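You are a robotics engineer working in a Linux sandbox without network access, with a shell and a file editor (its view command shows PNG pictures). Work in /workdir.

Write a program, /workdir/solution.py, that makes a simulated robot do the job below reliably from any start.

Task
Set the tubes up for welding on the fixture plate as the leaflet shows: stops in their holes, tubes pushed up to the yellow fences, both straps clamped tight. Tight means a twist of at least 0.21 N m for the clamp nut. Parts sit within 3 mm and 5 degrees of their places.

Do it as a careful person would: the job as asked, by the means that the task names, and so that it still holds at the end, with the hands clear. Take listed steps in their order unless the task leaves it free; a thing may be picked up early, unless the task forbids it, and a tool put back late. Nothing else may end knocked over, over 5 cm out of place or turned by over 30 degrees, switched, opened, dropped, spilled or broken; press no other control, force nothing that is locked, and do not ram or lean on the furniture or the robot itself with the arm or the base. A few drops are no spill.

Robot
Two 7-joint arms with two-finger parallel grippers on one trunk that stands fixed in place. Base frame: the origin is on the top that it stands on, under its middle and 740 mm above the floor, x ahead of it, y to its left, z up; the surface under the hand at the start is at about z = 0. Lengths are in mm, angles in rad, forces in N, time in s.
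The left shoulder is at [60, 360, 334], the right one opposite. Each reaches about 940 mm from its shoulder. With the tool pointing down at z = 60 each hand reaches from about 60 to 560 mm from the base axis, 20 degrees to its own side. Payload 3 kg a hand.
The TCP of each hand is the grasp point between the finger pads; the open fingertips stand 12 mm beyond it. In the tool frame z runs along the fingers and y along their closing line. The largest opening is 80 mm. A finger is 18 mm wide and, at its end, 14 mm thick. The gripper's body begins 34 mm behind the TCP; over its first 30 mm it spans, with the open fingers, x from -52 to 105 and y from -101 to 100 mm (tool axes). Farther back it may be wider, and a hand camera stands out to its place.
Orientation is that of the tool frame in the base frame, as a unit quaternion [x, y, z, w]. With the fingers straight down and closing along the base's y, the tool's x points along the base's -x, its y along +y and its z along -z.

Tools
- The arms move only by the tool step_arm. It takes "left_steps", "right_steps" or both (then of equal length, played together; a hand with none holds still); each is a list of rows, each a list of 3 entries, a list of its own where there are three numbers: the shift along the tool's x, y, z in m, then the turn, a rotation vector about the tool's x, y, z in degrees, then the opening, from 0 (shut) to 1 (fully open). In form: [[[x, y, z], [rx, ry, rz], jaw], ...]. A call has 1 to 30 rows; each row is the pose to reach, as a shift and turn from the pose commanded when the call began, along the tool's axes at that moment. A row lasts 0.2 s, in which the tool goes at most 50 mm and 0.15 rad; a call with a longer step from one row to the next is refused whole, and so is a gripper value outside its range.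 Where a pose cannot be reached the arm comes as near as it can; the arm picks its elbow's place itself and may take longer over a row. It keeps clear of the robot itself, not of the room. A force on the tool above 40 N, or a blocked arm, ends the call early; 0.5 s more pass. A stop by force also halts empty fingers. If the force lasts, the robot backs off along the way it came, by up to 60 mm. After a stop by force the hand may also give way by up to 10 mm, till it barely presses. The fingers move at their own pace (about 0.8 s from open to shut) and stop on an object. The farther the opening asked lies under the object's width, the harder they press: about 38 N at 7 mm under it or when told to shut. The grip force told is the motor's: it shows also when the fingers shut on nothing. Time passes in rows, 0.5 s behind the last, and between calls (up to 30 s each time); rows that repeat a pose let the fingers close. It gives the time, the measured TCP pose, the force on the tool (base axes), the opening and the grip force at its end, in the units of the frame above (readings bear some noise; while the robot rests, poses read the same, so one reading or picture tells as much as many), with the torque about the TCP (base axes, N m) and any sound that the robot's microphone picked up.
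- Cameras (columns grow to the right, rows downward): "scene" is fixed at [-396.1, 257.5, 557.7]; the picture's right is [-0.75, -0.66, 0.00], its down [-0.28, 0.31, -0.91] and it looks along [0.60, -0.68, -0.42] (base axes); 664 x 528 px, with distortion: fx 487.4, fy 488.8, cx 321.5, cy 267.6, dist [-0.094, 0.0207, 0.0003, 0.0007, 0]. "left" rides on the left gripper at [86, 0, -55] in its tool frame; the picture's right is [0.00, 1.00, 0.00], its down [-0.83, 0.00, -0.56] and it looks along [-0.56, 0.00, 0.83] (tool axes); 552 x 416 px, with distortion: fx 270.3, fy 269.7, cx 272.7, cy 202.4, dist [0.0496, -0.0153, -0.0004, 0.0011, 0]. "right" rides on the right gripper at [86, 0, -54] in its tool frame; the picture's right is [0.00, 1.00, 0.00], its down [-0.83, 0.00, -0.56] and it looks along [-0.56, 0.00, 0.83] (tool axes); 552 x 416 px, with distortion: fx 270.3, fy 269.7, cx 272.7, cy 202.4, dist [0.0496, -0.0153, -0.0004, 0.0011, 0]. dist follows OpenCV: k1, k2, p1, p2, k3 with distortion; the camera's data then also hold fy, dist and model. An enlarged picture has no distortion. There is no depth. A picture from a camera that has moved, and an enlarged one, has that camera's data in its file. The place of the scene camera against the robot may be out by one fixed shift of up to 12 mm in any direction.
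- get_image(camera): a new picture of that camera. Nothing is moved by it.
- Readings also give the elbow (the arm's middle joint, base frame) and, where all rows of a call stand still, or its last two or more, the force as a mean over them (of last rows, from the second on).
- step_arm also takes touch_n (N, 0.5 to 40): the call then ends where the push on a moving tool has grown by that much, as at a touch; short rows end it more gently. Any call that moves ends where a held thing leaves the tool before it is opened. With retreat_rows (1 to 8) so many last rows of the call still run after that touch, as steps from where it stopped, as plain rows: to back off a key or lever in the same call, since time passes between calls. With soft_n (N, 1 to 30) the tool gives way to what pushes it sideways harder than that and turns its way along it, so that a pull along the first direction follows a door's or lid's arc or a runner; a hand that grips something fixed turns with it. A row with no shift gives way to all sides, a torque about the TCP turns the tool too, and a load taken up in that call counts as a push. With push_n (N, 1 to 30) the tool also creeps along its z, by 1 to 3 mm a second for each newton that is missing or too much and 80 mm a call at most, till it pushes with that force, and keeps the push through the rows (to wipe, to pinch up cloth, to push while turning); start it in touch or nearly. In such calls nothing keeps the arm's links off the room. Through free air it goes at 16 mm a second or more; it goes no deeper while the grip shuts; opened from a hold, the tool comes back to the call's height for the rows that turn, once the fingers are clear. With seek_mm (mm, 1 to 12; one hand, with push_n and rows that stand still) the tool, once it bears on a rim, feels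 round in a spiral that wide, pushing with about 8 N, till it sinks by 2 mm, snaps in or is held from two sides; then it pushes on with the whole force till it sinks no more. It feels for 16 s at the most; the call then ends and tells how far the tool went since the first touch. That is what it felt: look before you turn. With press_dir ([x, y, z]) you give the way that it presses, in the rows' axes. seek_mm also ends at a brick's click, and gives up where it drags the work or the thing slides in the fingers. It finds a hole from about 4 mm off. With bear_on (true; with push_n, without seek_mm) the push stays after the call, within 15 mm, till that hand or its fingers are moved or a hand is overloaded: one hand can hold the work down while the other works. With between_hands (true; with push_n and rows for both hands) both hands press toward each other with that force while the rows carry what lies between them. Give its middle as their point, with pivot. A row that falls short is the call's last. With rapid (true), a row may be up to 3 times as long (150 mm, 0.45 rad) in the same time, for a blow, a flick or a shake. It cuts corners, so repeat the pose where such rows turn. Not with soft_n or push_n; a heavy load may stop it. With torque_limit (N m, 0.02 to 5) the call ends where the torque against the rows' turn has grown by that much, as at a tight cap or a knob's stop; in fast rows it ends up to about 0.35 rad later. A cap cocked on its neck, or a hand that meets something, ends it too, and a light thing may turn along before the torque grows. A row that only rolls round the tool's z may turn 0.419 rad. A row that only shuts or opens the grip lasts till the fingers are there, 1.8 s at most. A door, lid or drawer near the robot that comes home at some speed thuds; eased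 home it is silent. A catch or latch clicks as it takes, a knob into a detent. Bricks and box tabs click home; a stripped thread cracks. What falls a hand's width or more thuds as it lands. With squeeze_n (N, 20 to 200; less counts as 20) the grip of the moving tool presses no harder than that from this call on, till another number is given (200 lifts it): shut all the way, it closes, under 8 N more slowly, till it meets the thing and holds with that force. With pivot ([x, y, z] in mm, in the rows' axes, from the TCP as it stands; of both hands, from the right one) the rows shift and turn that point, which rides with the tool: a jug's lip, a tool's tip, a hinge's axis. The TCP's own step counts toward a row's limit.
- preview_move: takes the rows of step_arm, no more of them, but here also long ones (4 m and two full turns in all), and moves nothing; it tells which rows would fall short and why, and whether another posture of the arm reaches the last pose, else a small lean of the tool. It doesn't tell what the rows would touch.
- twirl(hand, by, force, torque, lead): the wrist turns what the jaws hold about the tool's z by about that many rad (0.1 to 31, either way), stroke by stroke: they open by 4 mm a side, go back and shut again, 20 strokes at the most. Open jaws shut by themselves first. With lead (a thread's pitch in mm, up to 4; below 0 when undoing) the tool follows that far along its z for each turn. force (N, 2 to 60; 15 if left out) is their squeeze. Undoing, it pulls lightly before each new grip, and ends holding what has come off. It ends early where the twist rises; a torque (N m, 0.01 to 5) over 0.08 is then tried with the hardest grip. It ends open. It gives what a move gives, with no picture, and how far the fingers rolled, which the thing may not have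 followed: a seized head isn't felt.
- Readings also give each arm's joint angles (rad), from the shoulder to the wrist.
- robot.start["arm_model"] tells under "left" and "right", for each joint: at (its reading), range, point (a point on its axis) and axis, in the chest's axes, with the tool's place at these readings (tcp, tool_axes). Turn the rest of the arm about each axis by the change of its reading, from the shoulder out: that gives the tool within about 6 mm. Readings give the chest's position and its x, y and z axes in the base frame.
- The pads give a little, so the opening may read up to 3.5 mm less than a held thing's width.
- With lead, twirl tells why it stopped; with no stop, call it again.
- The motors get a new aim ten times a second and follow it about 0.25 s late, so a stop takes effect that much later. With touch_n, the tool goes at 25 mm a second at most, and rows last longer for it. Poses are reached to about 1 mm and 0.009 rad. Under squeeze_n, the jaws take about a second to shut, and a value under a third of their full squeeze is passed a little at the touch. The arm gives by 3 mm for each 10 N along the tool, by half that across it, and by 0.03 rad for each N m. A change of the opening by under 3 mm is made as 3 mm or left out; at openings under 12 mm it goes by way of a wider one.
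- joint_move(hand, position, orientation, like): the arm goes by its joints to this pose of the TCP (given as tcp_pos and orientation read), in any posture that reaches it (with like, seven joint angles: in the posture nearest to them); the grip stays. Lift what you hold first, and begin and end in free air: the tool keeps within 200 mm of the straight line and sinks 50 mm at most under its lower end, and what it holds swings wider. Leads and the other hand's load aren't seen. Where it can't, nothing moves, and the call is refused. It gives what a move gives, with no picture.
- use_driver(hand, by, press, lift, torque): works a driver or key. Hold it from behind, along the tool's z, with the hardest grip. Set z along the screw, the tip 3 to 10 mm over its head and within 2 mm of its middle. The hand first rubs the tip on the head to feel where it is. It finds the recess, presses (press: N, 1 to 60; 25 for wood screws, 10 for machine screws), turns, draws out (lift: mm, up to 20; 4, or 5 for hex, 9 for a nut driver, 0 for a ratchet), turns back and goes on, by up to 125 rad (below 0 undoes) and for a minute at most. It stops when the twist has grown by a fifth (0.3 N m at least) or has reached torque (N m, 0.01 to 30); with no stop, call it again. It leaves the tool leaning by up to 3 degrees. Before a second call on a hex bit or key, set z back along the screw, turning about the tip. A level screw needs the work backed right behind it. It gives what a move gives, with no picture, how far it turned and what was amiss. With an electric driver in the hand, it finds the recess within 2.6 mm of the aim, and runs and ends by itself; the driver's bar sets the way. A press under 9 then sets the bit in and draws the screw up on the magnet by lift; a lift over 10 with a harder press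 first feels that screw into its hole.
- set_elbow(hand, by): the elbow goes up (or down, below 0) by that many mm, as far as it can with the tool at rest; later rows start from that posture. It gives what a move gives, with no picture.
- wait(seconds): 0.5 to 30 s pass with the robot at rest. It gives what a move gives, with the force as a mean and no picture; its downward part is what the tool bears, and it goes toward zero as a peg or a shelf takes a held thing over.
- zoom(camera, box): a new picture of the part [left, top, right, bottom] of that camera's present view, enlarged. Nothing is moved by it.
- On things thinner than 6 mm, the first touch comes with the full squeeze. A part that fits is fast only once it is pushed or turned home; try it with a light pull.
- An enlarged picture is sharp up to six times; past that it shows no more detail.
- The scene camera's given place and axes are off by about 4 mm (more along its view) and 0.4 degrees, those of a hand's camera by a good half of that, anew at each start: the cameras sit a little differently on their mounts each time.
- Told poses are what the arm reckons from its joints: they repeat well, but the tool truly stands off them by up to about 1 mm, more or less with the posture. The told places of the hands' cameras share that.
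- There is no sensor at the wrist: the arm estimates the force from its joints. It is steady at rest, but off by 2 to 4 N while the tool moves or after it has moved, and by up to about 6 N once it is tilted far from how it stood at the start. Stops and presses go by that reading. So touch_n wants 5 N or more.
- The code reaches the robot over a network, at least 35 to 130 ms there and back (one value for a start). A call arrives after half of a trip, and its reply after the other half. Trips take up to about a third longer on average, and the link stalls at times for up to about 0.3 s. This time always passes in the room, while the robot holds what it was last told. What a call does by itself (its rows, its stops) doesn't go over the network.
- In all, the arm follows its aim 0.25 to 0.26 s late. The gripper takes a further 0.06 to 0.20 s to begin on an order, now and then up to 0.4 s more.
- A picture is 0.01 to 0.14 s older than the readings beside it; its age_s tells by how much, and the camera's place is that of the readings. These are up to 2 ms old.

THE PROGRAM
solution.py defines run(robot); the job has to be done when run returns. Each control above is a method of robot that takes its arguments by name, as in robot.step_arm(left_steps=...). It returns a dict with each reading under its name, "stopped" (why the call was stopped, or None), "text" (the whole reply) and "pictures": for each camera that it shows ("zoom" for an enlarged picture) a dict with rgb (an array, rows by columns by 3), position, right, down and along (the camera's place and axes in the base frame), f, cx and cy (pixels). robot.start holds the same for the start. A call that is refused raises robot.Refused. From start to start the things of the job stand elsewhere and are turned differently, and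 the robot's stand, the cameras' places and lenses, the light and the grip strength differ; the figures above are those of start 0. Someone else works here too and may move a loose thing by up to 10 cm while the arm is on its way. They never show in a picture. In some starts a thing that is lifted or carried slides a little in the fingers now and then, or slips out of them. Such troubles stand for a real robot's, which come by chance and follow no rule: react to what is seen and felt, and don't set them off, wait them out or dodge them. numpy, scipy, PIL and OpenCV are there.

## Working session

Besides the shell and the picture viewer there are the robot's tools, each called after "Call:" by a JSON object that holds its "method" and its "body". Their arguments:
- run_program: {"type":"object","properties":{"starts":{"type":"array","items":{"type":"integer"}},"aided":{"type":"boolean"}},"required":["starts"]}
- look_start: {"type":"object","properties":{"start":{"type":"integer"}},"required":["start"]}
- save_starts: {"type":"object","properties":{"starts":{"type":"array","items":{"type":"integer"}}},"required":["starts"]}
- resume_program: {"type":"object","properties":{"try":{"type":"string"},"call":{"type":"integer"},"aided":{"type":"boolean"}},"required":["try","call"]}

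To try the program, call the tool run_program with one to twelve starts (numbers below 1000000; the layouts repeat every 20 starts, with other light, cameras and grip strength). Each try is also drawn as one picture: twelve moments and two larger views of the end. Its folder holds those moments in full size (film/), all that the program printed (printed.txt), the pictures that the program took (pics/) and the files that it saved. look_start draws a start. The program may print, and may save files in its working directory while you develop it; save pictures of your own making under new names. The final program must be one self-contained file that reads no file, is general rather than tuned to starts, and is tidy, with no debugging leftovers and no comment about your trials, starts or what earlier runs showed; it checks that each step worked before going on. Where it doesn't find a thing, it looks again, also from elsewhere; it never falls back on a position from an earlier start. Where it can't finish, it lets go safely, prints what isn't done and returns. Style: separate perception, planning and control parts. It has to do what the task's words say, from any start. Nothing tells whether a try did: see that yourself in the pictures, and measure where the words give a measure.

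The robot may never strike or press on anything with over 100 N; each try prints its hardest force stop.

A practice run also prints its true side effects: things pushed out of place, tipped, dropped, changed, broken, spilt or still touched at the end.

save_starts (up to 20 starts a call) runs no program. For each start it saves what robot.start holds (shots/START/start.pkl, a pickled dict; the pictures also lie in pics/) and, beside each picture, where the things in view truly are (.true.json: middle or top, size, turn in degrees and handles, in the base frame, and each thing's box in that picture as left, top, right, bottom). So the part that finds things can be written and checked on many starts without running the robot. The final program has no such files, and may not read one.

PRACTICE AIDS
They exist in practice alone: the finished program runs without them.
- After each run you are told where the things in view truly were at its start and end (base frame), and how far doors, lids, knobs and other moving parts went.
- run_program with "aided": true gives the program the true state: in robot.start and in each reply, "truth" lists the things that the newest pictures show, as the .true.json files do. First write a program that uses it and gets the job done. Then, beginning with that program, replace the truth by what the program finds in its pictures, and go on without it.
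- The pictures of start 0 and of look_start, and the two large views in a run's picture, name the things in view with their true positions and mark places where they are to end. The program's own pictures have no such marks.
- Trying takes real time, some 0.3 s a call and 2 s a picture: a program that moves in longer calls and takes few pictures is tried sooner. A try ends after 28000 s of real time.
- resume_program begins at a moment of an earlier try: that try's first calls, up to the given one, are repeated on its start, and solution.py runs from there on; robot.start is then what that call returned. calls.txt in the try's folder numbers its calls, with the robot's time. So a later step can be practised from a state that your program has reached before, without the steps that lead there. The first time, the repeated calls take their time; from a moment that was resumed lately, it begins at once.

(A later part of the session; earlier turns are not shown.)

```bash
cd /workdir; cat src/40_arm_model.py src/45_paths.py
```

```text
# ======================================================================================
# Planning: the right arm's kinematics and shape
# ======================================================================================

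SHOULDER = np.array([60.0, -360.0, 334.0])
UPPER_ARM = np.array([82.5, 0.0, 316.0])
FOREARM = np.array([-82.5, 0.0, 384.0])
WRIST_TO_TCP = np.array([-88.0, 0.0, 207.0])
JOINT_LOW = np.array([-2.862, -1.727, -2.862, 0.105, -2.862, -0.575, -3.647])
JOINT_HIGH = np.array([2.862, 1.727, 2.862, 3.036, 2.862, 3.124, 2.076])
ROLL_SAMPLES = np.arange(JOINT_LOW[6] + 0.06, JOINT_HIGH[6] - 0.05, 0.1)
FULL_OPENING = 80.0
FINGER_REACH = 12.0      # of the fingertips beyond the TCP
FINGER_THICKNESS = 14.0
FINGER_HALF_WIDTH = 9.0
SELF_MARGIN = 22.0       # that the controller keeps between the arm's own links

CAMERA_PLACE = np.array([86.0, 0.0, -54.5])
CAMERA_ALONG = np.array([-0.56, 0.0, 0.83])
CAMERA_CUBE = Pose((92.0, 0.0, -64.0), rot_y(-0.593))(
    box_surface((-12, 12), (-13, 13), (-12, 12), 12))
PALM_POINTS = np.vstack([
    box_surface((-20, 20), (-102, 102), (-42, -34), 8),
    box_surface((-25, 25), (-102, 102), (-72, -56), 17),
    box_surface((-31, 31), (-104, 102), (-115, -90), 26),
    box_surface((-52, -30), (-20, 20), (-85, -48), 11),
    box_surface((-38, 38), (-100, -45), (-150, -115), 38),
    CAMERA_CUBE, np.linspace((30, 0, -92), (80, 0, -68), 5)])
WRIST_BALLS = beads((0, 0, -150), (0, 0, -255), 46, 4)
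FOREARM_BALLS = np.vstack([
    beads((0, 50, 0), (0, -5, 0), 50, 2), beads((0, 95, 0), (0, 85, -120), 42, 3),
    beads((0, 60, -170), (0, 0, -260), 50, 3)])
ELBOW_BALLS = beads((0, -60, 0), (0, 60, 0), 62, 3)
COARSE_HAND_BALLS = np.vstack([
    beads((0, -84, -54), (0, 84, -54), 25, 8), beads((0, -74, -95), (0, 74, -95), 35, 5),
    [(92, 0, -64, 20), (55, 0, -82, 12), (-41, 0, -66, 24), (0, -70, -132, 40)]])
ROBOT_FOOT = post(62, -352, 102, (-50, 160))
LEFT_HAND_REST = np.array([360.0, 430.0, 420.0])
ROBOT_SOLIDS = [ROBOT_FOOT, block((-130, 50), (-475, -245), (-50, 110)),
                post(0, 0, 60, (-50, 1500)), block((-65, 65), (-125, 125), (-50, 125)),
                post(60, 360, 150, (-50, 900)), block((0, 480), (280, 600), (390, 1000))]


def finger_points(opening):
    """Points on both fingers; they flare out behind the pads."""
    inner = opening / 2
    finger = np.vstack([
        box_surface((-9, 9), (inner, inner + FINGER_THICKNESS), (-6, FINGER_REACH), 5),
        box_surface((-10, 10), (inner + 14, inner + 20), (-14, -13), 7),
        box_surface((-11, 11), (inner + 15, inner + 26), (-32, -22), 8)])
    return np.vstack([finger, finger * (1, -1, 1)])


@lru_cache(64)
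def hand_balls(opening, fine):
    """The hand's shape in the tool frame, closely or roughly."""
    if fine:
        return as_balls(np.vstack([finger_points(opening), PALM_POINTS]))
    y = opening / 2
    fingers = [(0, s * (y + dy), z, 13) for s in (1, -1) for dy, z in ((7, 2), (17, -22))]
    return np.vstack([fingers, COARSE_HAND_BALLS])


class Postures:
    """Forward kinematics of a stack of joint vectors."""

    def __init__(self, joints):
        q = self.q = np.atleast_2d(joints)
        self.R1 = rot_z(q[:, 0])
        self.R2 = self.R1 @ rot_y(q[:, 1])
        self.R3 = self.R2 @ rot_z(q[:, 2])
        r4 = self.R3 @ rot_y(q[:, 3])
        self.R5 = r4 @ rot_z(q[:, 4])
        r6 = self.R5 @ rot_y(q[:, 5])
        self.R = r6 @ rot_z(q[:, 6])
        self.elbow = SHOULDER + self.R3 @ UPPER_ARM
        self.wrist = self.elbow + r4 @ FOREARM
        self.p = self.wrist + r6 @ WRIST_TO_TCP

    def tool(self, index=0):
        return Pose(self.p[index], self.R[index])

    def on_tool(self, balls):
        return carried(balls, self.p, self.R)

    def link_balls(self):
        return np.concatenate([self.on_tool(WRIST_BALLS),
                               carried(FOREARM_BALLS, self.wrist, self.R5),
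                               carried(ELBOW_BALLS, self.elbow, self.R3)], 1)

    def joint_room(self):
        return np.minimum(self.q - JOINT_LOW, JOINT_HIGH - self.q).min(1)

    def self_room(self, balls):
        """How far the balls stay outside the controller's margin round the shoulder."""
        hub, n = 72 * self.R1[:, :, 1], len(self.q)
        neck = np.tile(SHOULDER - 134 * UP, (n, 1))
        upper = SHOULDER + 150 * self.R2[:, :, 2]
        links = [(neck - 100 * UP, neck), (neck, SHOULDER - hub), (SHOULDER - hub, SHOULDER + hub),
                 (SHOULDER + hub, upper), (upper, SHOULDER + 220 * self.R2[:, :, 2])]
        room = np.full(n, np.inf)
        for a, b in links:
            along, offset = (b - a)[:, None], balls[..., :3] - a[:, None]
            t = np.clip((offset * along).sum(-1) / (along * along).sum(-1), 0, 1)
            gap = np.linalg.norm(offset - t[..., None] * along, axis=-1) - balls[..., 3]
            room = np.minimum(room, gap.min(1))
        return room - 58 - SELF_MARGIN


def carried(balls, positions, rotations):
    """Balls given in a moving frame, placed at each of a stack of poses."""
    out = np.empty((len(positions), len(balls), 4))
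    out[..., :3] = balls[:, :3] @ rotations.transpose(0, 2, 1) + positions[:, None]
    out[..., 3] = balls[:, 3]
    return out


def inverse_kinematics(tool, rolls=ROLL_SAMPLES):
    """All joint vectors that reach a tool pose, for each given angle of the last joint."""
    r6 = tool.R @ rot_z(-rolls)
    wrist = tool.p - r6 @ WRIST_TO_TCP - SHOULDER
    upper, fore = np.linalg.norm(UPPER_ARM), np.linalg.norm(FOREARM)
    bend = ((wrist ** 2).sum(1) - upper ** 2 - fore ** 2) / (2 * upper * fore)
    straight = np.arctan2(UPPER_ARM[0], UPPER_ARM[2]) - np.arctan2(FOREARM[0], FOREARM[2])
    q4 = np.arccos(np.clip(bend, -1, 1)) + straight
    in_link4 = rot_y(-q4) @ UPPER_ARM + FOREARM
    in_link6 = np.einsum("nji,nj->ni", r6, wrist)
    lean = in_link4[:, 2] / np.hypot(in_link6[:, 0], in_link6[:, 2])
    possible = (np.abs(bend) < 1) & (np.abs(lean) < 1)
    found = []
    for fold in (1, -1):
        q6 = np.arctan2(-in_link6[:, 0], in_link6[:, 2]) + fold * np.arccos(np.clip(lean, -1, 1))
        q6 = wrap(q6 - 1.3) + 1.3
        in_link5 = np.einsum("nij,nj->ni", rot_y(q6), in_link6) * np.sign(in_link4[:, :1])
        q5 = -np.arctan2(in_link5[:, 1], in_link5[:, 0])
        r3 = r6 @ rot_y(-q6) @ rot_z(-q5) @ rot_y(-q4)
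        for s in (1, -1):
            q = np.c_[np.arctan2(s * r3[:, 1, 2], s * r3[:, 0, 2]),
                      s * np.arccos(np.clip(r3[:, 2, 2], -1, 1)),
                      np.arctan2(s * r3[:, 2, 1], -s * r3[:, 2, 0]), q4, q5, q6, rolls]
            found.append(q[possible & (q > JOINT_LOW).all(1) & (q < JOINT_HIGH).all(1)])
    return np.vstack(found)


# ======================================================================================
# Planning: clearances, postures and paths
# ======================================================================================

FAR = 80.0               # clearances beyond this do not matter
JOINT_WEIGHT = np.array([1.0, 1.0, 0.8, 1.0, 0.6, 0.6, 0.4])
SMOOTH_STEP = np.array([0.8, 0.3, 0.8, 0.3, 0.5, 0.4, 0.35])
NO_LOAD = np.zeros((0, 4))


def clearance(balls, solids):
    """For each stack of balls, its least distance to the solids."""
    points, radius = balls[..., :3], balls[..., 3]
    low = (points - radius[..., None]).min(1) - FAR
    high = (points + radius[..., None]).max(1) + FAR
    room = np.full(len(balls), FAR)
    for solid in solids:
        lower, upper = solid.bounds()
        near = ((high > lower) & (low < upper)).all(1)
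        if near.any():
            gap = (solid.distance(points[near]) - radius[near]).min(1)
            room[near] = np.minimum(room[near], gap)
    return room


def hand_clearance(tools, opening, solids):
    """Least distance of the hand from the solids, at each tool pose."""
    balls = carried(hand_balls(opening, True), np.array([t.p for t in tools]),
                    np.array([t.R for t in tools]))
    return clearance(balls, solids)


def posture_room(joints, solids):
    """A measure in mm of how freely the arm stands: joint limits, itself and the room."""
    arm = Postures(joints)
    links = arm.link_balls()
    moving = np.concatenate([links[:, :-len(ELBOW_BALLS)], arm.on_tool(COARSE_HAND_BALLS)], 1)
    return np.minimum.reduce([250 * (arm.joint_room() - 0.03), arm.self_room(moving),
                              clearance(links, solids) - 12])


def joint_distance(a, b):
    return np.linalg.norm((a - b) * JOINT_WEIGHT, axis=-1)


def awkwardness(joints):
    """Grows as the elbow leaves its place above the shoulder and as the base turns back."""
    elbow = Postures(joints).elbow - SHOULDER
    return 0.01 * (327 - elbow[:, 2]) + np.maximum(np.abs(joints[:, [0, 2]]) - 1.5, 0).sum(1)


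def postures_along(tools, solids):
    """Postures at the first pose from which the arm can pass smoothly through the rest.

    Returns them with the least room that is left on the way.
    """
    joints, room = None, None
    for tool in reversed(tools):
        here = inverse_kinematics(tool)
        if not len(here):
            return here, np.zeros(0)
        free = posture_room(here, solids)
        if joints is not None:
            follows = (np.abs(here[:, None] - joints[None]) < SMOOTH_STEP).all(-1)
            free = np.minimum(free, np.where(follows, room[None], -1.0).max(1))
        joints, room = here[free > 0], free[free > 0]
        if not len(joints):
            break
    return joints, room


class PathFinder:
    """Finds joint-space paths through free air for the arm and what it holds."""

    def __init__(self, solids, opening, load=NO_LOAD):
        self.solids = solids
        self.shape = np.vstack([hand_balls(opening, False), load])
        self.rng = np.random.default_rng(0)

    def room(self, arm):
        hand, links = arm.on_tool(self.shape), arm.link_balls()
        everything = np.concatenate([hand, links], 1)
        own = np.minimum(arm.self_room(everything[:, :-len(ELBOW_BALLS)]),
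                         clearance(everything, ROBOT_SOLIDS))
        return clearance(everything, [s for s in self.solids if s not in ROBOT_SOLIDS]), own

    def is_clear(self, a, b, ends):
        """Whether a leg keeps its distance; near the path's ends it may be as close as they are."""
        count = int(np.abs(b - a).max() / 0.04) + 2
        arm = Postures(np.linspace(a, b, count))
        if arm.R[:, 2, 2].max() > -0.2 or arm.p[:, 2].max() > 560:
            return False
        room, own = self.room(arm)
        wanted, wanted_own = np.full(count, 30.0), np.full(count, 3.0)
        for joints, end_room, end_own in ends:
            away = joint_distance(arm.q, joints)
            wanted = np.minimum(wanted, end_room - 3 + 30 * away)
            wanted_own = np.minimum(wanted_own, end_own - 1 + 10 * away)
        return bool((room >= wanted).all() and (own >= wanted_own).all())

    def via_points(self, start, goal, count, spread):
        """Postures round the direct way, with the tool lifted and drawn away from the foot."""
        found = []
        for _ in range(count):
            t = self.rng.choice([0.0, 1.0, *self.rng.uniform(0, 1, 3)])
            joints = start + t * (goal - start) + self.rng.normal(0, 0.2 * spread, 7)
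            tool = Postures(joints).tool()
            outward = unit((tool.p - SHOULDER) * (1, 1, 0))
            tool.p += outward * self.rng.uniform(-60, 110) * spread
            tool.p[2] = max(tool.p[2], 90) + self.rng.uniform(0, 130) * spread
            options = inverse_kinematics(tool, joints[6] + np.linspace(-0.6, 0.6, 7))
            if len(options):
                found.append(options[joint_distance(options, joints).argmin()])
        if not found:
            return []
        room, own = self.room(Postures(np.array(found)))
        return [q for q, a, b in zip(found, room, own) if a > 25 and b > 3]

    def find(self, start, goal):
        """The shortest clear chain of legs over a growing set of via points, or None."""
        ends = [(q, *(v[0] for v in self.room(Postures(q)))) for q in (start, goal)]
        nodes, checked = [start, goal], {}
        for count, spread in ((0, 0), (30, 0.6), (60, 1.0), (120, 1.5), (200, 2.0)):
            nodes += self.via_points(start, goal, count, spread)
            stack = np.array(nodes)
            cost = joint_distance(stack[:, None], stack[None]) + 0.25
            for (i, j), clear in checked.items():
                if not clear:
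                    cost[i, j] = cost[j, i] = 0
            for _ in range(150):
                _, before = dijkstra(cost, indices=0, return_predecessors=True)
                if before[1] < 0:
                    break
                chain = [1]
                while chain[0] != 0:
                    chain.insert(0, before[chain[0]])
                for i, j in zip(chain, chain[1:]):
                    if (i, j) not in checked:
                        checked[i, j] = self.is_clear(nodes[i], nodes[j], ends)
                    if not checked[i, j]:
                        cost[i, j] = cost[j, i] = 0
                        break
                else:
                    return [q for i, j in zip(chain, chain[1:])
                            for q in split_leg(nodes[i], nodes[j])]
        return None


def split_leg(a, b):
    """Way points of a leg, so close that the tool strays little from the lines between them."""
    p = Postures(np.linspace(a, b, 9)).p
    line = unit(p[-1] - p[0] + 1e-6)
    stray = np.linalg.norm(np.cross(p - p[0], line), axis=1).max()
    if stray < 130 and p[:, 2].min() > min(p[0, 2], p[-1, 2]) - 30:
        return [b]
    return split_leg(a, (a + b) / 2) + split_leg((a + b) / 2, b)
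```

```bash
cd /workdir; cat src/50_handling.py
```

```text
# ======================================================================================
# Planning: grips, and the hand's ways to them
# ======================================================================================

PAD_MIDDLE = 3.0         # beyond the TCP
LEAST_ROOM = 1.2
EASY_ROOM = 6.0
DRAG_OPENING = 40.0
STEEPEST = np.cos(np.radians(67))
PLAYS = (16.0, 10.0, 6.0)                        # by which the jaws may be wider than a part
EXITS = ((55, 0), (32, 30), (40, 0), (9, 48))    # first up, then back along the fingers


@dataclass
class Grip:
    tool: Pose               # in the part's frame
    cost: float


@dataclass
class Station:
    """A working pose of the tool, and the straight way to it from a hovering pose."""
    way: list
    opening: float
    postures: np.ndarray     # at the hovering pose
    costs: np.ndarray        # of each posture
    label: object = None

    @property
    def cost(self):
        return self.costs.min()

    @property
    def tool(self):
        return self.way[-1]

    def moved(self, motion):
        return [motion @ pose for pose in self.way]


@dataclass
class Transfer:
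    part: Part
    grip: Grip
    pick: Station
    place: Station

    @property
    def cost(self):
        return self.grip.cost + self.pick.cost + self.place.cost


@dataclass
class Stroke:
    """A part is pushed or dragged; the way is hover, start, end and the way back up."""
    part: Part
    station: Station
    target: Pose


def pad_pose(point, yaw, pitch):
    """The tool pose that has the middle of the pads at the point."""
    return Pose(point, tool_axes(yaw, pitch)) @ Pose((0, 0, -PAD_MIDDLE))


def lowest_tip(pitch):
    """How far the fingertips reach below the middle of the pads."""
    return 9 * (np.cos(pitch) + abs(np.sin(pitch)))


@lru_cache(None)
def grips_of(kind):
    """The ways to hold a part, the best first."""
    grips, top = [], kind.half[2]
    if kind is STOP:
        for degrees in (0, 15, -15, 28, -25, -32, 40, -38, 48, 53, 58, 62, 90, 70, 110, 135):
            for rise, cost in ((3, 0), (7, 0.8), (10, 2)) if degrees < 65 else ((0, 0),):
                lean = abs(degrees if degrees < 65 else degrees - 90)
                grips.append(Grip(pad_pose((0, 0, rise), 0, np.radians(degrees)), cost + lean / 25))
    elif kind is NUT:
        grips = [Grip(pad_pose((0, 0, 9 + gap - top), 0, 0), gap / 2 - 1) for gap in (2, 4)]
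    else:
        depths = ((10, 0),) if kind is STRAP else ((17, 0), (12, 0.8), (8, 2))
        offsets = (0, 12, 24, 36) if kind is not LONG_TUBE else (0, 12, 24, 40)
        for (depth, cost), offset, degrees in itertools.product(
                depths, sorted({*offsets, *(-s for s in offsets)}), (0, 15, -15, 30)):
            pitch = np.radians(degrees)
            point = (offset, 0, top - depth + lowest_tip(pitch))
            end_unseen = kind is SHORT_TUBE and offset + kind.half[0] > CAMERA_PLACE[0] - 6
            grips.append(Grip(pad_pose(point, 0, pitch),
                              cost + (offset / 20) ** 2 + abs(degrees) / 12 + end_unseen))
    part = Part(kind, Pose()).solids
    palm = as_balls(PALM_POINTS)
    return sorted((g for g in grips if clearance(carried(palm, g.tool.p[None], g.tool.R[None]),
                                                 part)[0] > 5), key=lambda g: g.cost)


def between(poses, spacing):
    """Poses along the straight lines through the given ones."""
    out = [poses[0]]
    for a, b in zip(poses, poses[1:]):
        twist = a.twist_to(b)
        count = int(np.linalg.norm(twist[:3]) / spacing) + 1
        out += [a.nudged(twist * (k + 1) / count) for k in range(count)]
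    return out


def load_clearance(tools, load, solids):
    return clearance(carried(load, np.array([t.p for t in tools]),
                             np.array([t.R for t in tools])), solids)


def ways_to(tool, opening, solids, load, rise=0.0):
    """Free ways from a hovering pose to the tool pose; what is held comes down the last bit."""
    for up, back in EXITS:
        above = tool.shifted(max(up, rise) * UP)
        way = [above @ Pose((0, 0, -back)), above, tool] if back else [above, tool]
        path = between(way, 7)
        room = hand_clearance(path, opening, solids)
        if room[0] < 10 or room.min() < LEAST_ROOM:
            continue
        if hand_clearance(path, opening, ROBOT_SOLIDS).min() < 0:
            continue
        if len(load):
            room = load_clearance(between(way[:-1], 7), load, solids + ROBOT_SOLIDS[1:])
            if room[0] < 4 or room.min() < 2:
                continue
        yield way


def posture_costs(joints, room):
    return 0.6 * awkwardness(joints) + 2.0 * (1 - np.minimum(room, 30) / 30) ** 2


class Planner:
    """Finds grips and ways for the jobs of the hand among the things of a scene."""

    def __init__(self, scene):
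        self.scene = scene
        self.failed = []         # tool poses that did not work out

    def doubt(self, tool):
        return sum(4.0 for other in self.failed if np.linalg.norm(other.p - tool.p) < 12
                   and np.trace(other.R.T @ tool.R) > 2.9)

    def station(self, options, width, solids, load=NO_LOAD, rise=0.0, worst=np.inf):
        """The best of the options (tool pose, cost, label) for jaws round a part that wide."""
        options = [o for o in options if -o[0].R[2, 2] > STEEPEST and abs(o[0].R[2, 1]) < 0.2]
        if options:
            outside = hand_clearance([o[0] for o in options], width + PLAYS[-1], ROBOT_SOLIDS)
            options = [o for o, room in zip(options, outside) if room >= 0]
        ranked = []
        for narrowness, play in enumerate(PLAYS):
            if not options:
                break
            tools = [o[0] for o in options]
            room = hand_clearance(tools, width + play, solids)
            beside = hand_clearance([t.shifted(4.5 * UP) for t in tools], width + play, solids)
            for (tool, cost, label), a, b in zip(options, room, beside):
                if a >= LEAST_ROOM:
                    cost += 0.4 * narrowness + 0.6 * max(EASY_ROOM - b, 0) + self.doubt(tool)
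                    ranked.append((cost, tool, width + play, label))
            options = [o for o, b in zip(options, beside) if b < EASY_ROOM]
        best, tried = None, set()
        for cost, tool, opening, label in sorted(ranked, key=lambda r: r[0]):
            if cost >= (min(best.cost - 0.3, worst) if best else worst):
                break
            if id(tool) in tried or not len(postures_along([tool], solids)[0]):
                tried.add(id(tool))
                continue
            for detour, way in enumerate(ways_to(tool, opening, solids, load, rise)):
                tried.add(id(tool))
                joints, room = postures_along(between(way, 30), solids + ROBOT_SOLIDS)
                if len(joints):
                    costs = cost + 0.2 * detour + posture_costs(joints, room)
                    if best is None or costs.min() < best.cost:
                        best = Station(way, opening, joints, costs, label)
                    break
        return best if best and best.cost < worst else None

    def picking(self, part, grip, worst=np.inf):
        load = Part(part.kind, grip.inverse()).balls
        options = [(part.pose @ turn @ grip, 0.0, None) for turn in part.kind.turns]
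        return self.station(options, part.kind.width, self.scene.solids(part), load, worst=worst)

    def placing(self, part, grip, targets, worst=np.inf):
        """Targets are pairs of a pose for the part and its cost; the label is the pose taken."""
        load = Part(part.kind, grip.inverse()).balls
        options = [(target @ turn @ grip, cost, target @ turn)
                   for target, cost in targets for turn in part.kind.turns]
        return self.station(options, part.kind.width, self.scene.solids(part), load, 30.0, worst)

    def transfer(self, parts, targets):
        """The best way to bring one of the parts to one of the targets in a single grip."""
        best = None
        for grip in grips_of(parts[0].kind) if parts else ():
            worst = best.cost - 0.3 - grip.cost if best else np.inf
            if worst <= 0:
                break
            picks = [(part, self.picking(part, grip.tool, worst)) for part in parts]
            picks = [(part, pick) for part, pick in picks if pick]
            if picks:
                part, pick = min(picks, key=lambda pair: pair[1].cost)
                place = self.placing(part, grip.tool, targets, worst - pick.cost)
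                if place:
                    best = Transfer(part, grip, pick, place)
        return best

    def viewing(self, point, distance, yaws, pitches, solids):
        """The best station from which the camera looks at a point; early options are preferred."""
        best = None
        for (i, yaw), (j, pitch) in itertools.product(enumerate(yaws), enumerate(pitches)):
            cost = 0.7 * i + 0.5 * j
            if best and cost >= best.cost:
                continue
            axes = tool_axes(np.radians(yaw), np.radians(pitch))
            look = axes @ CAMERA_ALONG
            tool = Pose(point - distance * look - axes @ CAMERA_PLACE, axes)
            if hand_clearance([tool], FULL_OPENING, solids + ROBOT_SOLIDS)[0] < 25:
                continue
            joints, room = postures_along([tool], solids + ROBOT_SOLIDS)
            costs = cost + posture_costs(joints, room)
            if len(joints) and (best is None or costs.min() < best.cost):
                best = Station([tool], FULL_OPENING, joints, costs)
        return best

    def stroking(self, part, target, options, opening):
        """The best of the options (tool pose at the start, cost) to move a part in a line."""
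        motion = target.p - part.pose.p
        others = self.scene.solids(part)
        best = None
        for start, cost in sorted(options, key=lambda option: option[1]):
            if best and cost > best.cost - 0.3:
                break
            end = start.shifted(motion)
            for up, back in EXITS[:2]:
                lifted = [pose.shifted(up * UP) @ Pose((0, 0, -back)) for pose in (start, end)]
                way = [lifted[0], start.shifted(up * UP), start, end, end.shifted(up * UP), lifted[1]]
                path = between(way, 7)
                room = hand_clearance(path, opening, others).min()
                if room < 2 or hand_clearance(path, opening, ROBOT_SOLIDS).min() < 0:
                    continue
                if hand_clearance([start.shifted(2 * UP)], opening, part.solids)[0] < 1.5:
                    continue
                joints, free = postures_along(between(way, 30), others + ROBOT_SOLIDS)
                costs = (cost + 0.6 * max(EASY_ROOM - room, 0) + self.doubt(start)
                         + posture_costs(joints, free))
                if len(joints) and (best is None or costs.min() < best.cost):
                    best = Station(way, opening, joints, costs)
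                break
        return best and Stroke(part, best, target)

    def shoving(self, part, axis, travel, spots):
        """Shut fingers push a bar along its axis 0 or 1, at one of the spots along its face."""
        half, sign = part.kind.half, np.sign(travel)
        way, across = sign * part.pose.R[:, axis], part.pose.R[:, 1 - axis]
        heading, options = np.arctan2(way[1], way[0]), []
        tips = hand_balls(0.0, True)[:, :3]
        for quarter, degrees, height in itertools.product(range(4), (0, 15, -15, 30, -30, 45),
                                                          (7, 14)):
            axes = tool_axes(heading + quarter * np.pi / 2, np.radians(degrees))
            points = tips @ axes.T
            lowest = points[:, 2].min()
            front = (points[points[:, 2] < lowest + 2 * half[2] - height] @ way).max()
            for (rank, spot), gap in itertools.product(enumerate(spots), (9, 4)):
                p = (part.pose.p + spot * across - (half[axis] + front + gap) * way
                     + (height - half[2] - lowest) * UP)
                cost = 0.3 * rank + abs(degrees) / 20 + (height > 7) * 0.4 + (gap < 9) * 1.0
                options.append((Pose(p, axes), cost, gap))
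        strokes = [self.stroking(part, part.pose.shifted((abs(travel) + gap) * way),
                                 [o[:2] for o in options if o[2] == gap], 0.0) for gap in (9, 4)]
        best = min(filter(None, strokes), key=lambda stroke: stroke.station.cost, default=None)
        return best and replace(best, target=part.pose.shifted(abs(travel) * way))

    def is_easy_to_pick(self, part):
        solids, width = self.scene.solids(part), part.kind.width
        for grip in grips_of(part.kind)[:8]:
            tools = [part.pose @ turn @ grip.tool for turn in part.kind.turns]
            beside = hand_clearance([t.shifted(4.5 * UP) for t in tools], width + PLAYS[1], solids)
            if beside.max() >= EASY_ROOM and self.picking(part, grip.tool, 4.0):
                return True
        return False

    def dragging(self, part):
        """The fingertips press on a bar's top and draw it to where it can be gripped."""
        others = self.scene.solids(part)[1:] + ROBOT_BASES
        least = min(clearance(part.balls[None], others)[0] - 0.5, 5.0)
        options = [(part.pose @ turn @ pad_pose((offset, 0, part.kind.half[2] + lowest_tip(pitch)),
                                                np.pi / 2, pitch), abs(pitch) * 3 + abs(offset) / 15)
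                   for turn in part.kind.turns for offset in (0, 15)
                   for pitch in np.radians((0, 15, -15, 30, -30, 42))]
        for length, angle in itertools.product((20, 35, 50, 65, 80, 100, 120, 150),
                                               np.radians((90, 60, 120, 30, 150, 0, 180))):
            for side in (1, -1):
                shift = part.pose.R @ rot_z(side * angle)[:, 0] * length
                swept = part.balls + np.linspace(0, 1, 8)[1:, None, None] * np.r_[shift, 0]
                moved = Part(part.kind, part.pose.shifted(shift))
                if (clearance(swept, others).min() >= least
                        and Planner(self.scene.without([part])).is_easy_to_pick(moved)):
                    stroke = self.stroking(part, moved.pose, options, DRAG_OPENING)
                    if stroke:
                        return stroke
        return None

    def free_places(self, part, count=6):
        """Poses on the bare bench at which a part can be set down, with their costs."""
        kind, solids = part.kind, self.scene.solids(part)[1:] + ROBOT_SOLIDS
        turns = [rot_z(0), ACROSS] if not kind.is_round else [np.eye(3)]
        poses = [Pose(p + resting_height(kind) * UP, turn) for p in self.scene.bare for turn in turns]
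        balls = np.array([Part(kind, pose).balls for pose in poses])
        room = clearance(balls, solids)
        headroom = clearance(np.array([[(*pose.p[:2], 160, 90)] for pose in poses]), solids)
        middle = self.scene.plate((-50, -110, 0))
        costs = (np.array([np.linalg.norm(pose.p - middle) for pose in poses]) / 200
                 + (FAR - room) / 15 + (FAR - headroom) / 40)
        chosen = []
        for k in np.argsort(costs):
            if len(chosen) < count and room[k] > 25 and headroom[k] > 20 and all(
                    np.linalg.norm(poses[k].p - poses[j].p) > 45 for j in chosen):
                chosen.append(k)
        return [(poses[k], costs[k] - costs[chosen[0]]) for k in chosen]

    def resting_places(self, part):
        """Free places for a part; a stop is rather stood up than laid down."""
        places = self.free_places(part)
        if part.kind is STOP:
            lowered = (STOP.half[0] - resting_height(STOP)) * UP
            places += [(Pose(pose.p + lowered, lying_axes(heading)), cost + 6.0)
                       for pose, cost in places[:2] for heading in np.arange(4) * np.pi / 2]
        return places

    def freeing(self, part, depth=2):
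        """The next thing to do for a part to get out into the open: a transfer or a stroke."""
        transfer = self.transfer([part], self.resting_places(part))
        if transfer or not depth:
            return transfer
        near = sorted((other for other in self.scene.loose() if other is not part),
                      key=lambda other: clearance(part.balls[None], other.solids)[0])[:3]
        for count in range(3):
            for removed in itertools.combinations(near, count):
                trial = Planner(self.scene.without(removed))
                if removed and trial.is_easy_to_pick(part):
                    errand = True
                else:
                    errand = None if part.kind.is_round else trial.dragging(part)
                if errand and removed:
                    errand = next(filter(None, (self.freeing(other, depth - 1)
                                                for other in removed)), None)
                if errand:
                    return errand
        return None
```

```bash
cd /workdir; cat src/60_control.py src/62_hand.py src/70_lookout.py
```

```text
# ======================================================================================
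# Control
# ======================================================================================

ROW_TURN = 0.13
MAX_ROWS = 30
TOUCH = 8.0


class Arm:
    """One arm: keeps its latest readings and turns wanted poses into calls."""

    def __init__(self, robot, side):
        self.robot, self.side = robot, side
        self.read(robot.start)
        self.commanded = self.pose
        self.jaw = min(self.opening / FULL_OPENING, 1.0)

    def read(self, reply):
        name = self.side + "_"
        self.reply = reply
        self.pose = Pose(reply[name + "tcp_pos"],
                         Rotation.from_quat(reply[name + "orientation"]).as_matrix())
        self.joints = np.array(reply[name + "joint angles"], float)
        self.opening = float(reply[name + "gripper_width"])
        self.force = np.array(reply.get(name + "mean force", reply[name + "contact_force"]), float)
        self.torque = np.array(reply[name + "torque"], float)

    def rows(self, targets, step):
        """Rows that lead from the commanded pose through the targets in straight lines."""
        rows, last = [], self.commanded
        for target in targets:
            twist = last.twist_to(target)
            count = int(max(np.linalg.norm(twist[:3]) / step,
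                            np.linalg.norm(twist[3:]) / ROW_TURN)) + 1
            rows += [last.nudged(twist * (k + 1) / count) for k in range(count)]
            last = target
        return rows

    def encode(self, poses):
        twists = [self.commanded.twist_to(pose) for pose in poses]
        return {self.side + "_steps": [[(t[:3] / 1000).tolist(), np.degrees(t[3:]).tolist(),
                                        self.jaw] for t in twists]}

    def play(self, poses, **options):
        """Runs the rows; False if they were stopped or fell short."""
        for first in range(0, len(poses), MAX_ROWS):
            part = poses[first:first + MAX_ROWS]
            self.read(self.robot.step_arm(**self.encode(part), **options))
            if self.reply["stopped"] or "out of reach" in self.reply["text"]:
                self.commanded = self.pose
                return False
            self.commanded = self.pose if "push_n" in options else part[-1]
        return True

    def move(self, *targets, step=20.0, rest=0, **options):
        """Moves in straight lines, by at most step mm a row, and rests for some rows."""
        rows = self.rows(targets, step)
        return self.play(rows + rows[-1:] * rest, **options)

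    def reaches(self, *targets):
        """Asks the controller whether it could move through the targets."""
        rows = self.rows(targets, 12.0)
        rows = [rows[int(k)] for k in np.linspace(0, len(rows) - 1, min(len(rows), MAX_ROWS))]
        return "fall short" not in self.robot.preview_move(**self.encode(rows))["text"]

    def set_opening(self, opening, **options):
        self.jaw = float(np.clip(opening / FULL_OPENING, 0, 1))
        self.play([self.commanded] * 2, **options)

    def swing_to(self, joints):
        """Goes to a posture by its joints; False if that is refused or stopped."""
        tool = Postures(joints).tool()
        try:
            self.read(self.robot.joint_move(
                hand=self.side, position=tool.p.tolist(),
                orientation=Rotation.from_matrix(tool.R).as_quat().tolist(), like=joints.tolist()))
        except self.robot.Refused:
            return False
        self.commanded = self.pose if self.reply["stopped"] else tool
        return not self.reply["stopped"]



class Hand(Arm):
    """The working arm, which moves among things, grips them and carries a camera."""

    def __init__(self, robot):
        super().__init__(robot, "right")
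        self.mount = np.zeros(6)     # how the camera truly sits, against how it is told to
        self.wood = None
        self.held = None             # a part, with its pose in the tool's frame
        self.way_out = []            # poses that lead back into free air

    def view_of(self, picture):
        if self.wood is None:
            self.wood = wood_chroma(picture)
        return View(picture, self.pose, self.opening, self.wood, self.mount)

    def look(self):
        return self.view_of(self.robot.get_image(camera=self.side)["pictures"][self.side])

    def zoom(self, view, point, size):
        """An enlarged picture, size mm high, round a point of the present view."""
        rows, columns = view.open.shape
        half = np.array([columns, rows]) / 2 * np.clip(size / view.pixel_size(point) / rows, 0.2, 1)
        middle = np.clip(view.project(point), half, (columns, rows) - half)
        box = np.r_[middle - half, middle + half].round().astype(int).tolist()
        return self.view_of(self.robot.zoom(camera=self.side, box=box)["pictures"]["zoom"])

    @property
    def load(self):
        return self.held.balls if self.held else NO_LOAD

    def check_hold(self):
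        if self.held and self.opening < self.held.kind.width - 6:
            kind, self.held = self.held.kind, None
            raise Trouble(f"the {kind.name} is not in the fingers")

    def travel(self, station, solids):
        """Goes through free air to the first pose of a station."""
        self.withdraw()
        if not self.held and abs(self.opening - station.opening) > 1.0:
            self.set_opening(station.opening)
        costs = station.costs + 0.5 * joint_distance(station.postures, self.joints)
        for _ in range(3):
            goal = station.postures[costs.argmin()]
            path = PathFinder(solids, self.opening, self.load).find(self.joints, goal)
            arrived = path and all(self.swing_to(joints) for joints in path)
            self.check_hold()
            if arrived:
                return
            if self.reply["stopped"]:
                raise Trouble(f"the arm was stopped on its way: {self.reply['stopped']}")
            costs = costs + 3.0 * (joint_distance(station.postures, goal) < 0.5)
        raise Misfit("there is no free path for the arm")

    def descend(self, way, pause=4.0):
        """Follows a way down, and tells by how much it ended above the last pose.

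        Shortly before the end it pauses, and corrects for how far it is off there.
        """
        self.way_out = way[-2::-1]
        before = way[-1].shifted(pause * UP)
        if self.move(*way[:-1], before, step=5, rest=1, touch_n=TOUCH):
            wanted = way[-1] @ self.pose.inverse() @ self.commanded
            aside = wanted.shifted(pause * UP)
            self.move(aside, wanted, step=2.5, rest=1, touch_n=TOUCH)
        self.check_hold()
        return self.pose.p[2] - way[-1].p[2]

    def withdraw(self):
        way, self.way_out = self.way_out, []
        if way:
            sideways = (self.commanded.p - way[0].p) * (1, 1, 0)
            first = Pose(way[0].p + sideways, self.commanded.R)
            if not self.move(first, *way[1:], step=12):
                self.check_hold()
                self.move(first, *way[1:], step=6)
            self.check_hold()

    def grasp(self, kind, pose):
        self.set_opening(0.0)
        self.held = Part(kind, pose)
        self.check_hold()

    def release(self, opening):
        """Lets go, and tells where the part was."""
        pose, self.held = self.pose @ self.held.pose, None
        self.set_opening(opening)
        return pose

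    def bear_down(self, force, *targets, **options):
        """Presses straight down with a force, standing still or moving through the targets."""
        rows = self.rows(targets, 4.0) if targets else [self.commanded] * 3
        for first in range(0, len(rows), MAX_ROWS):
            down = (self.commanded.R.T @ -UP).tolist()
            level = (self.commanded.p[2] - rows[first].p[2]) * UP
            if not self.play([row.shifted(level) for row in rows[first:first + MAX_ROWS]],
                             push_n=force, press_dir=down, **options):
                return False
        return True

    def twirl(self, angle, **options):
        self.read(self.robot.twirl(hand=self.side, by=angle, **options))
        self.commanded, self.jaw = self.pose, min(self.opening / FULL_OPENING, 1.0)
        return self.reply["text"]


def rest_left_arm(robot):
    arm = Arm(robot, "left")
    raised = arm.pose.shifted((LEFT_HAND_REST[2] - arm.pose.p[2]) * UP)
    if not arm.move(raised, Pose(LEFT_HAND_REST, arm.pose.R), step=45):
        raise Trouble("the left arm did not get out of the way")


# ======================================================================================
# The job: looking round
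# ======================================================================================

ANYTHING_ON_THE_BENCH = block((-2000, 2000), (-2000, 2000), (0, TALLEST))
CALIBRATION_VIEWS = ((0, 30, 200), (-90, 30, 250), (180, 20, 230), (90, 0, 190), (0, 0, 190),
                     (-90, 0, 190))      # yaw and pitch in degrees, distance


class Lookout:
    """Takes the hand camera round and keeps the scene up to date."""

    def __init__(self, hand, planner):
        self.hand, self.planner, self.scene = hand, planner, planner.scene

    def view(self, point, distance, yaws, pitches, solids):
        """A list of one view of the point, or of none if the camera cannot get there."""
        station = self.planner.viewing(np.array(point, float), distance, yaws, pitches, solids)
        if station is None:
            return []
        try:
            self.hand.travel(station, solids)
        except Misfit:
            return []
        return [self.hand.look()]

    def high_view(self, x, y, yaw, height=450):
        solids = [ANYTHING_ON_THE_BENCH] + wall_solids(self.scene.bench)
        return self.view((x, y, 0), height, (yaw, yaw + 45, yaw - 45), (34, 22, 10), solids)

    def find_fixture(self):
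        """Until the walls are seen, only the room that the arm takes up counts as free."""
        arm = Postures(self.hand.joints)
        x, y, _, radius = np.hstack([arm.link_balls(), arm.on_tool(COARSE_HAND_BALLS)])[0].T
        self.scene.bench = np.array([(0, max(*(x + radius), 650)), (min(*(y - radius), -600), 0)])
        views = []
        for x, y in ((280, -400), (280, -250), (330, -470), (280, -50)):
            views += self.high_view(x, y, 0, 480)
            self.scene.plate = find_plate(views[-1:])
            if self.scene.plate:
                return views[-1:]
        raise Trouble("the fixture plate is not to be seen")

    def sweep(self, views, exploring=False, shift=(0, 0)):
        """Adds views from above that cover the job's share of the bench."""
        x, y, _ = self.scene.plate((-85, -110, 0))
        for stand in range(len(views), 6):
            if exploring:
                self.scene.bench = find_bench(views)
            (_, back), (right, _) = self.scene.bench
            stands = [(x, y, 0), (x, right + 190, 0), (x + 240, y, 180),
                      (back - 190, right + 170, 180), (back - 190, y + 400, 180),
                      (x - 40, y + 400, 0)]
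            views += self.high_view(*(stands[stand] + np.r_[shift, 0]))
        return views

    def first_survey(self):
        """Finds the fixed things, calibrates the camera on the plate, then finds the parts."""
        scene = self.scene
        views = self.sweep(self.find_fixture(), exploring=True)
        self.find_furniture(views)
        low = [block((-2000, 2000), (-2000, 2000), (0, 70))]
        close = [view for yaw, pitch, distance in CALIBRATION_VIEWS for view in self.view(
            scene.plate((-30, -125, 0)), distance, yaw + np.array([0, 30, -30]),
            (pitch, pitch + 15), scene.furniture + low)]
        self.hand.mount, scene.plate = calibrate(views + close, scene.plate)
        self.find_furniture(views)
        self.take_stock(views)

    def find_furniture(self, views):
        scene = self.scene
        scene.bench = find_bench(views)
        scene.furniture = fixture_solids(scene.plate) + wall_solids(scene.bench)
        scene.furniture += filter(None, [find_block(views, scene.plate)])
        scene.furniture += find_leaflets(views, scene.bench, scene.furniture + ROBOT_BASES)

    def take_stock(self, views):
        scene = self.scene
        scene.parts = [part for part in scene.parts if part.seat is not None]
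        scene.parts += find_parts(views, scene)
        scene.clutter = []
        scene.clutter = find_clutter(views, scene.bench, scene.solids()[1:] + ROBOT_BASES)
        scene.bare = find_bare_bench(views, scene)

    def survey(self, attempt=0):
        """Finds the loose parts anew; each further attempt looks from other places."""
        self.take_stock(self.sweep([], shift=[(0, 0), (-50, 40), (20, 70)][attempt % 3]))

    def close_views(self, part):
        """Views of a part from where the hand is; a small one is enlarged."""
        view = self.hand.look()
        if part.kind.colour == "steel":
            return [view]
        return [view, self.hand.zoom(view, part.pose.p, 70)]

    def remeasure(self, part):
        """Corrects the poses of a part under the hand and of its neighbours."""
        views = self.close_views(part)
        for other in sorted(self.scene.loose(), key=lambda p: p is part):
            if other is not part and clearance(part.balls[None], other.solids)[0] < 50:
                fit = fit_part(other, views[:1], self.scene.solids(other), ON_A_LEVEL, 4.0)
                if fit.match > 0.8 and fit.seen > 0.6:
                    other.pose = fit.part.pose
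        fit = settle(part, views, self.scene.solids(part))
        if fit.match < 0.6 or fit.seen < 0.15:
            raise Trouble(f"{part} is no longer there")
        part.pose = fit.part.pose

    def measure_held(self):
        """Corrects the held part's pose in the hand, and returns the view."""
        hand = self.hand
        part = Part(hand.held.kind, hand.pose @ hand.held.pose)
        views = self.close_views(part)
        fit = fit_held(part, views)
        if fit.match < 0.55:
            raise Trouble(f"the {part.kind.name} sits askew in the fingers")
        hand.held.pose = hand.pose.inverse() @ fit.part.pose
        return views[0]

    def inspect(self, part, reach=6.0):
        """Measures a part on the fixture from above."""
        solids, along = self.scene.solids(), np.degrees(part.pose.yaw)
        views = self.view(part.pose.p, 130 + part.kind.size[0] / 2.5,
                          along + np.array([90, -90, 60, -60, 120, -120, 0, 180]), (26, 14, 34), solids)
        if not views:
            raise Trouble(f"{part} cannot be looked at")
        fit = fit_part(part, views, self.scene.solids(part), ON_A_LEVEL, reach)
        if fit.match < 0.6:
            raise Trouble(f"{part} is not to be seen where it was put")
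        part.pose = fit.part.pose.shifted(-plate_shift(views[0], self.scene))
```

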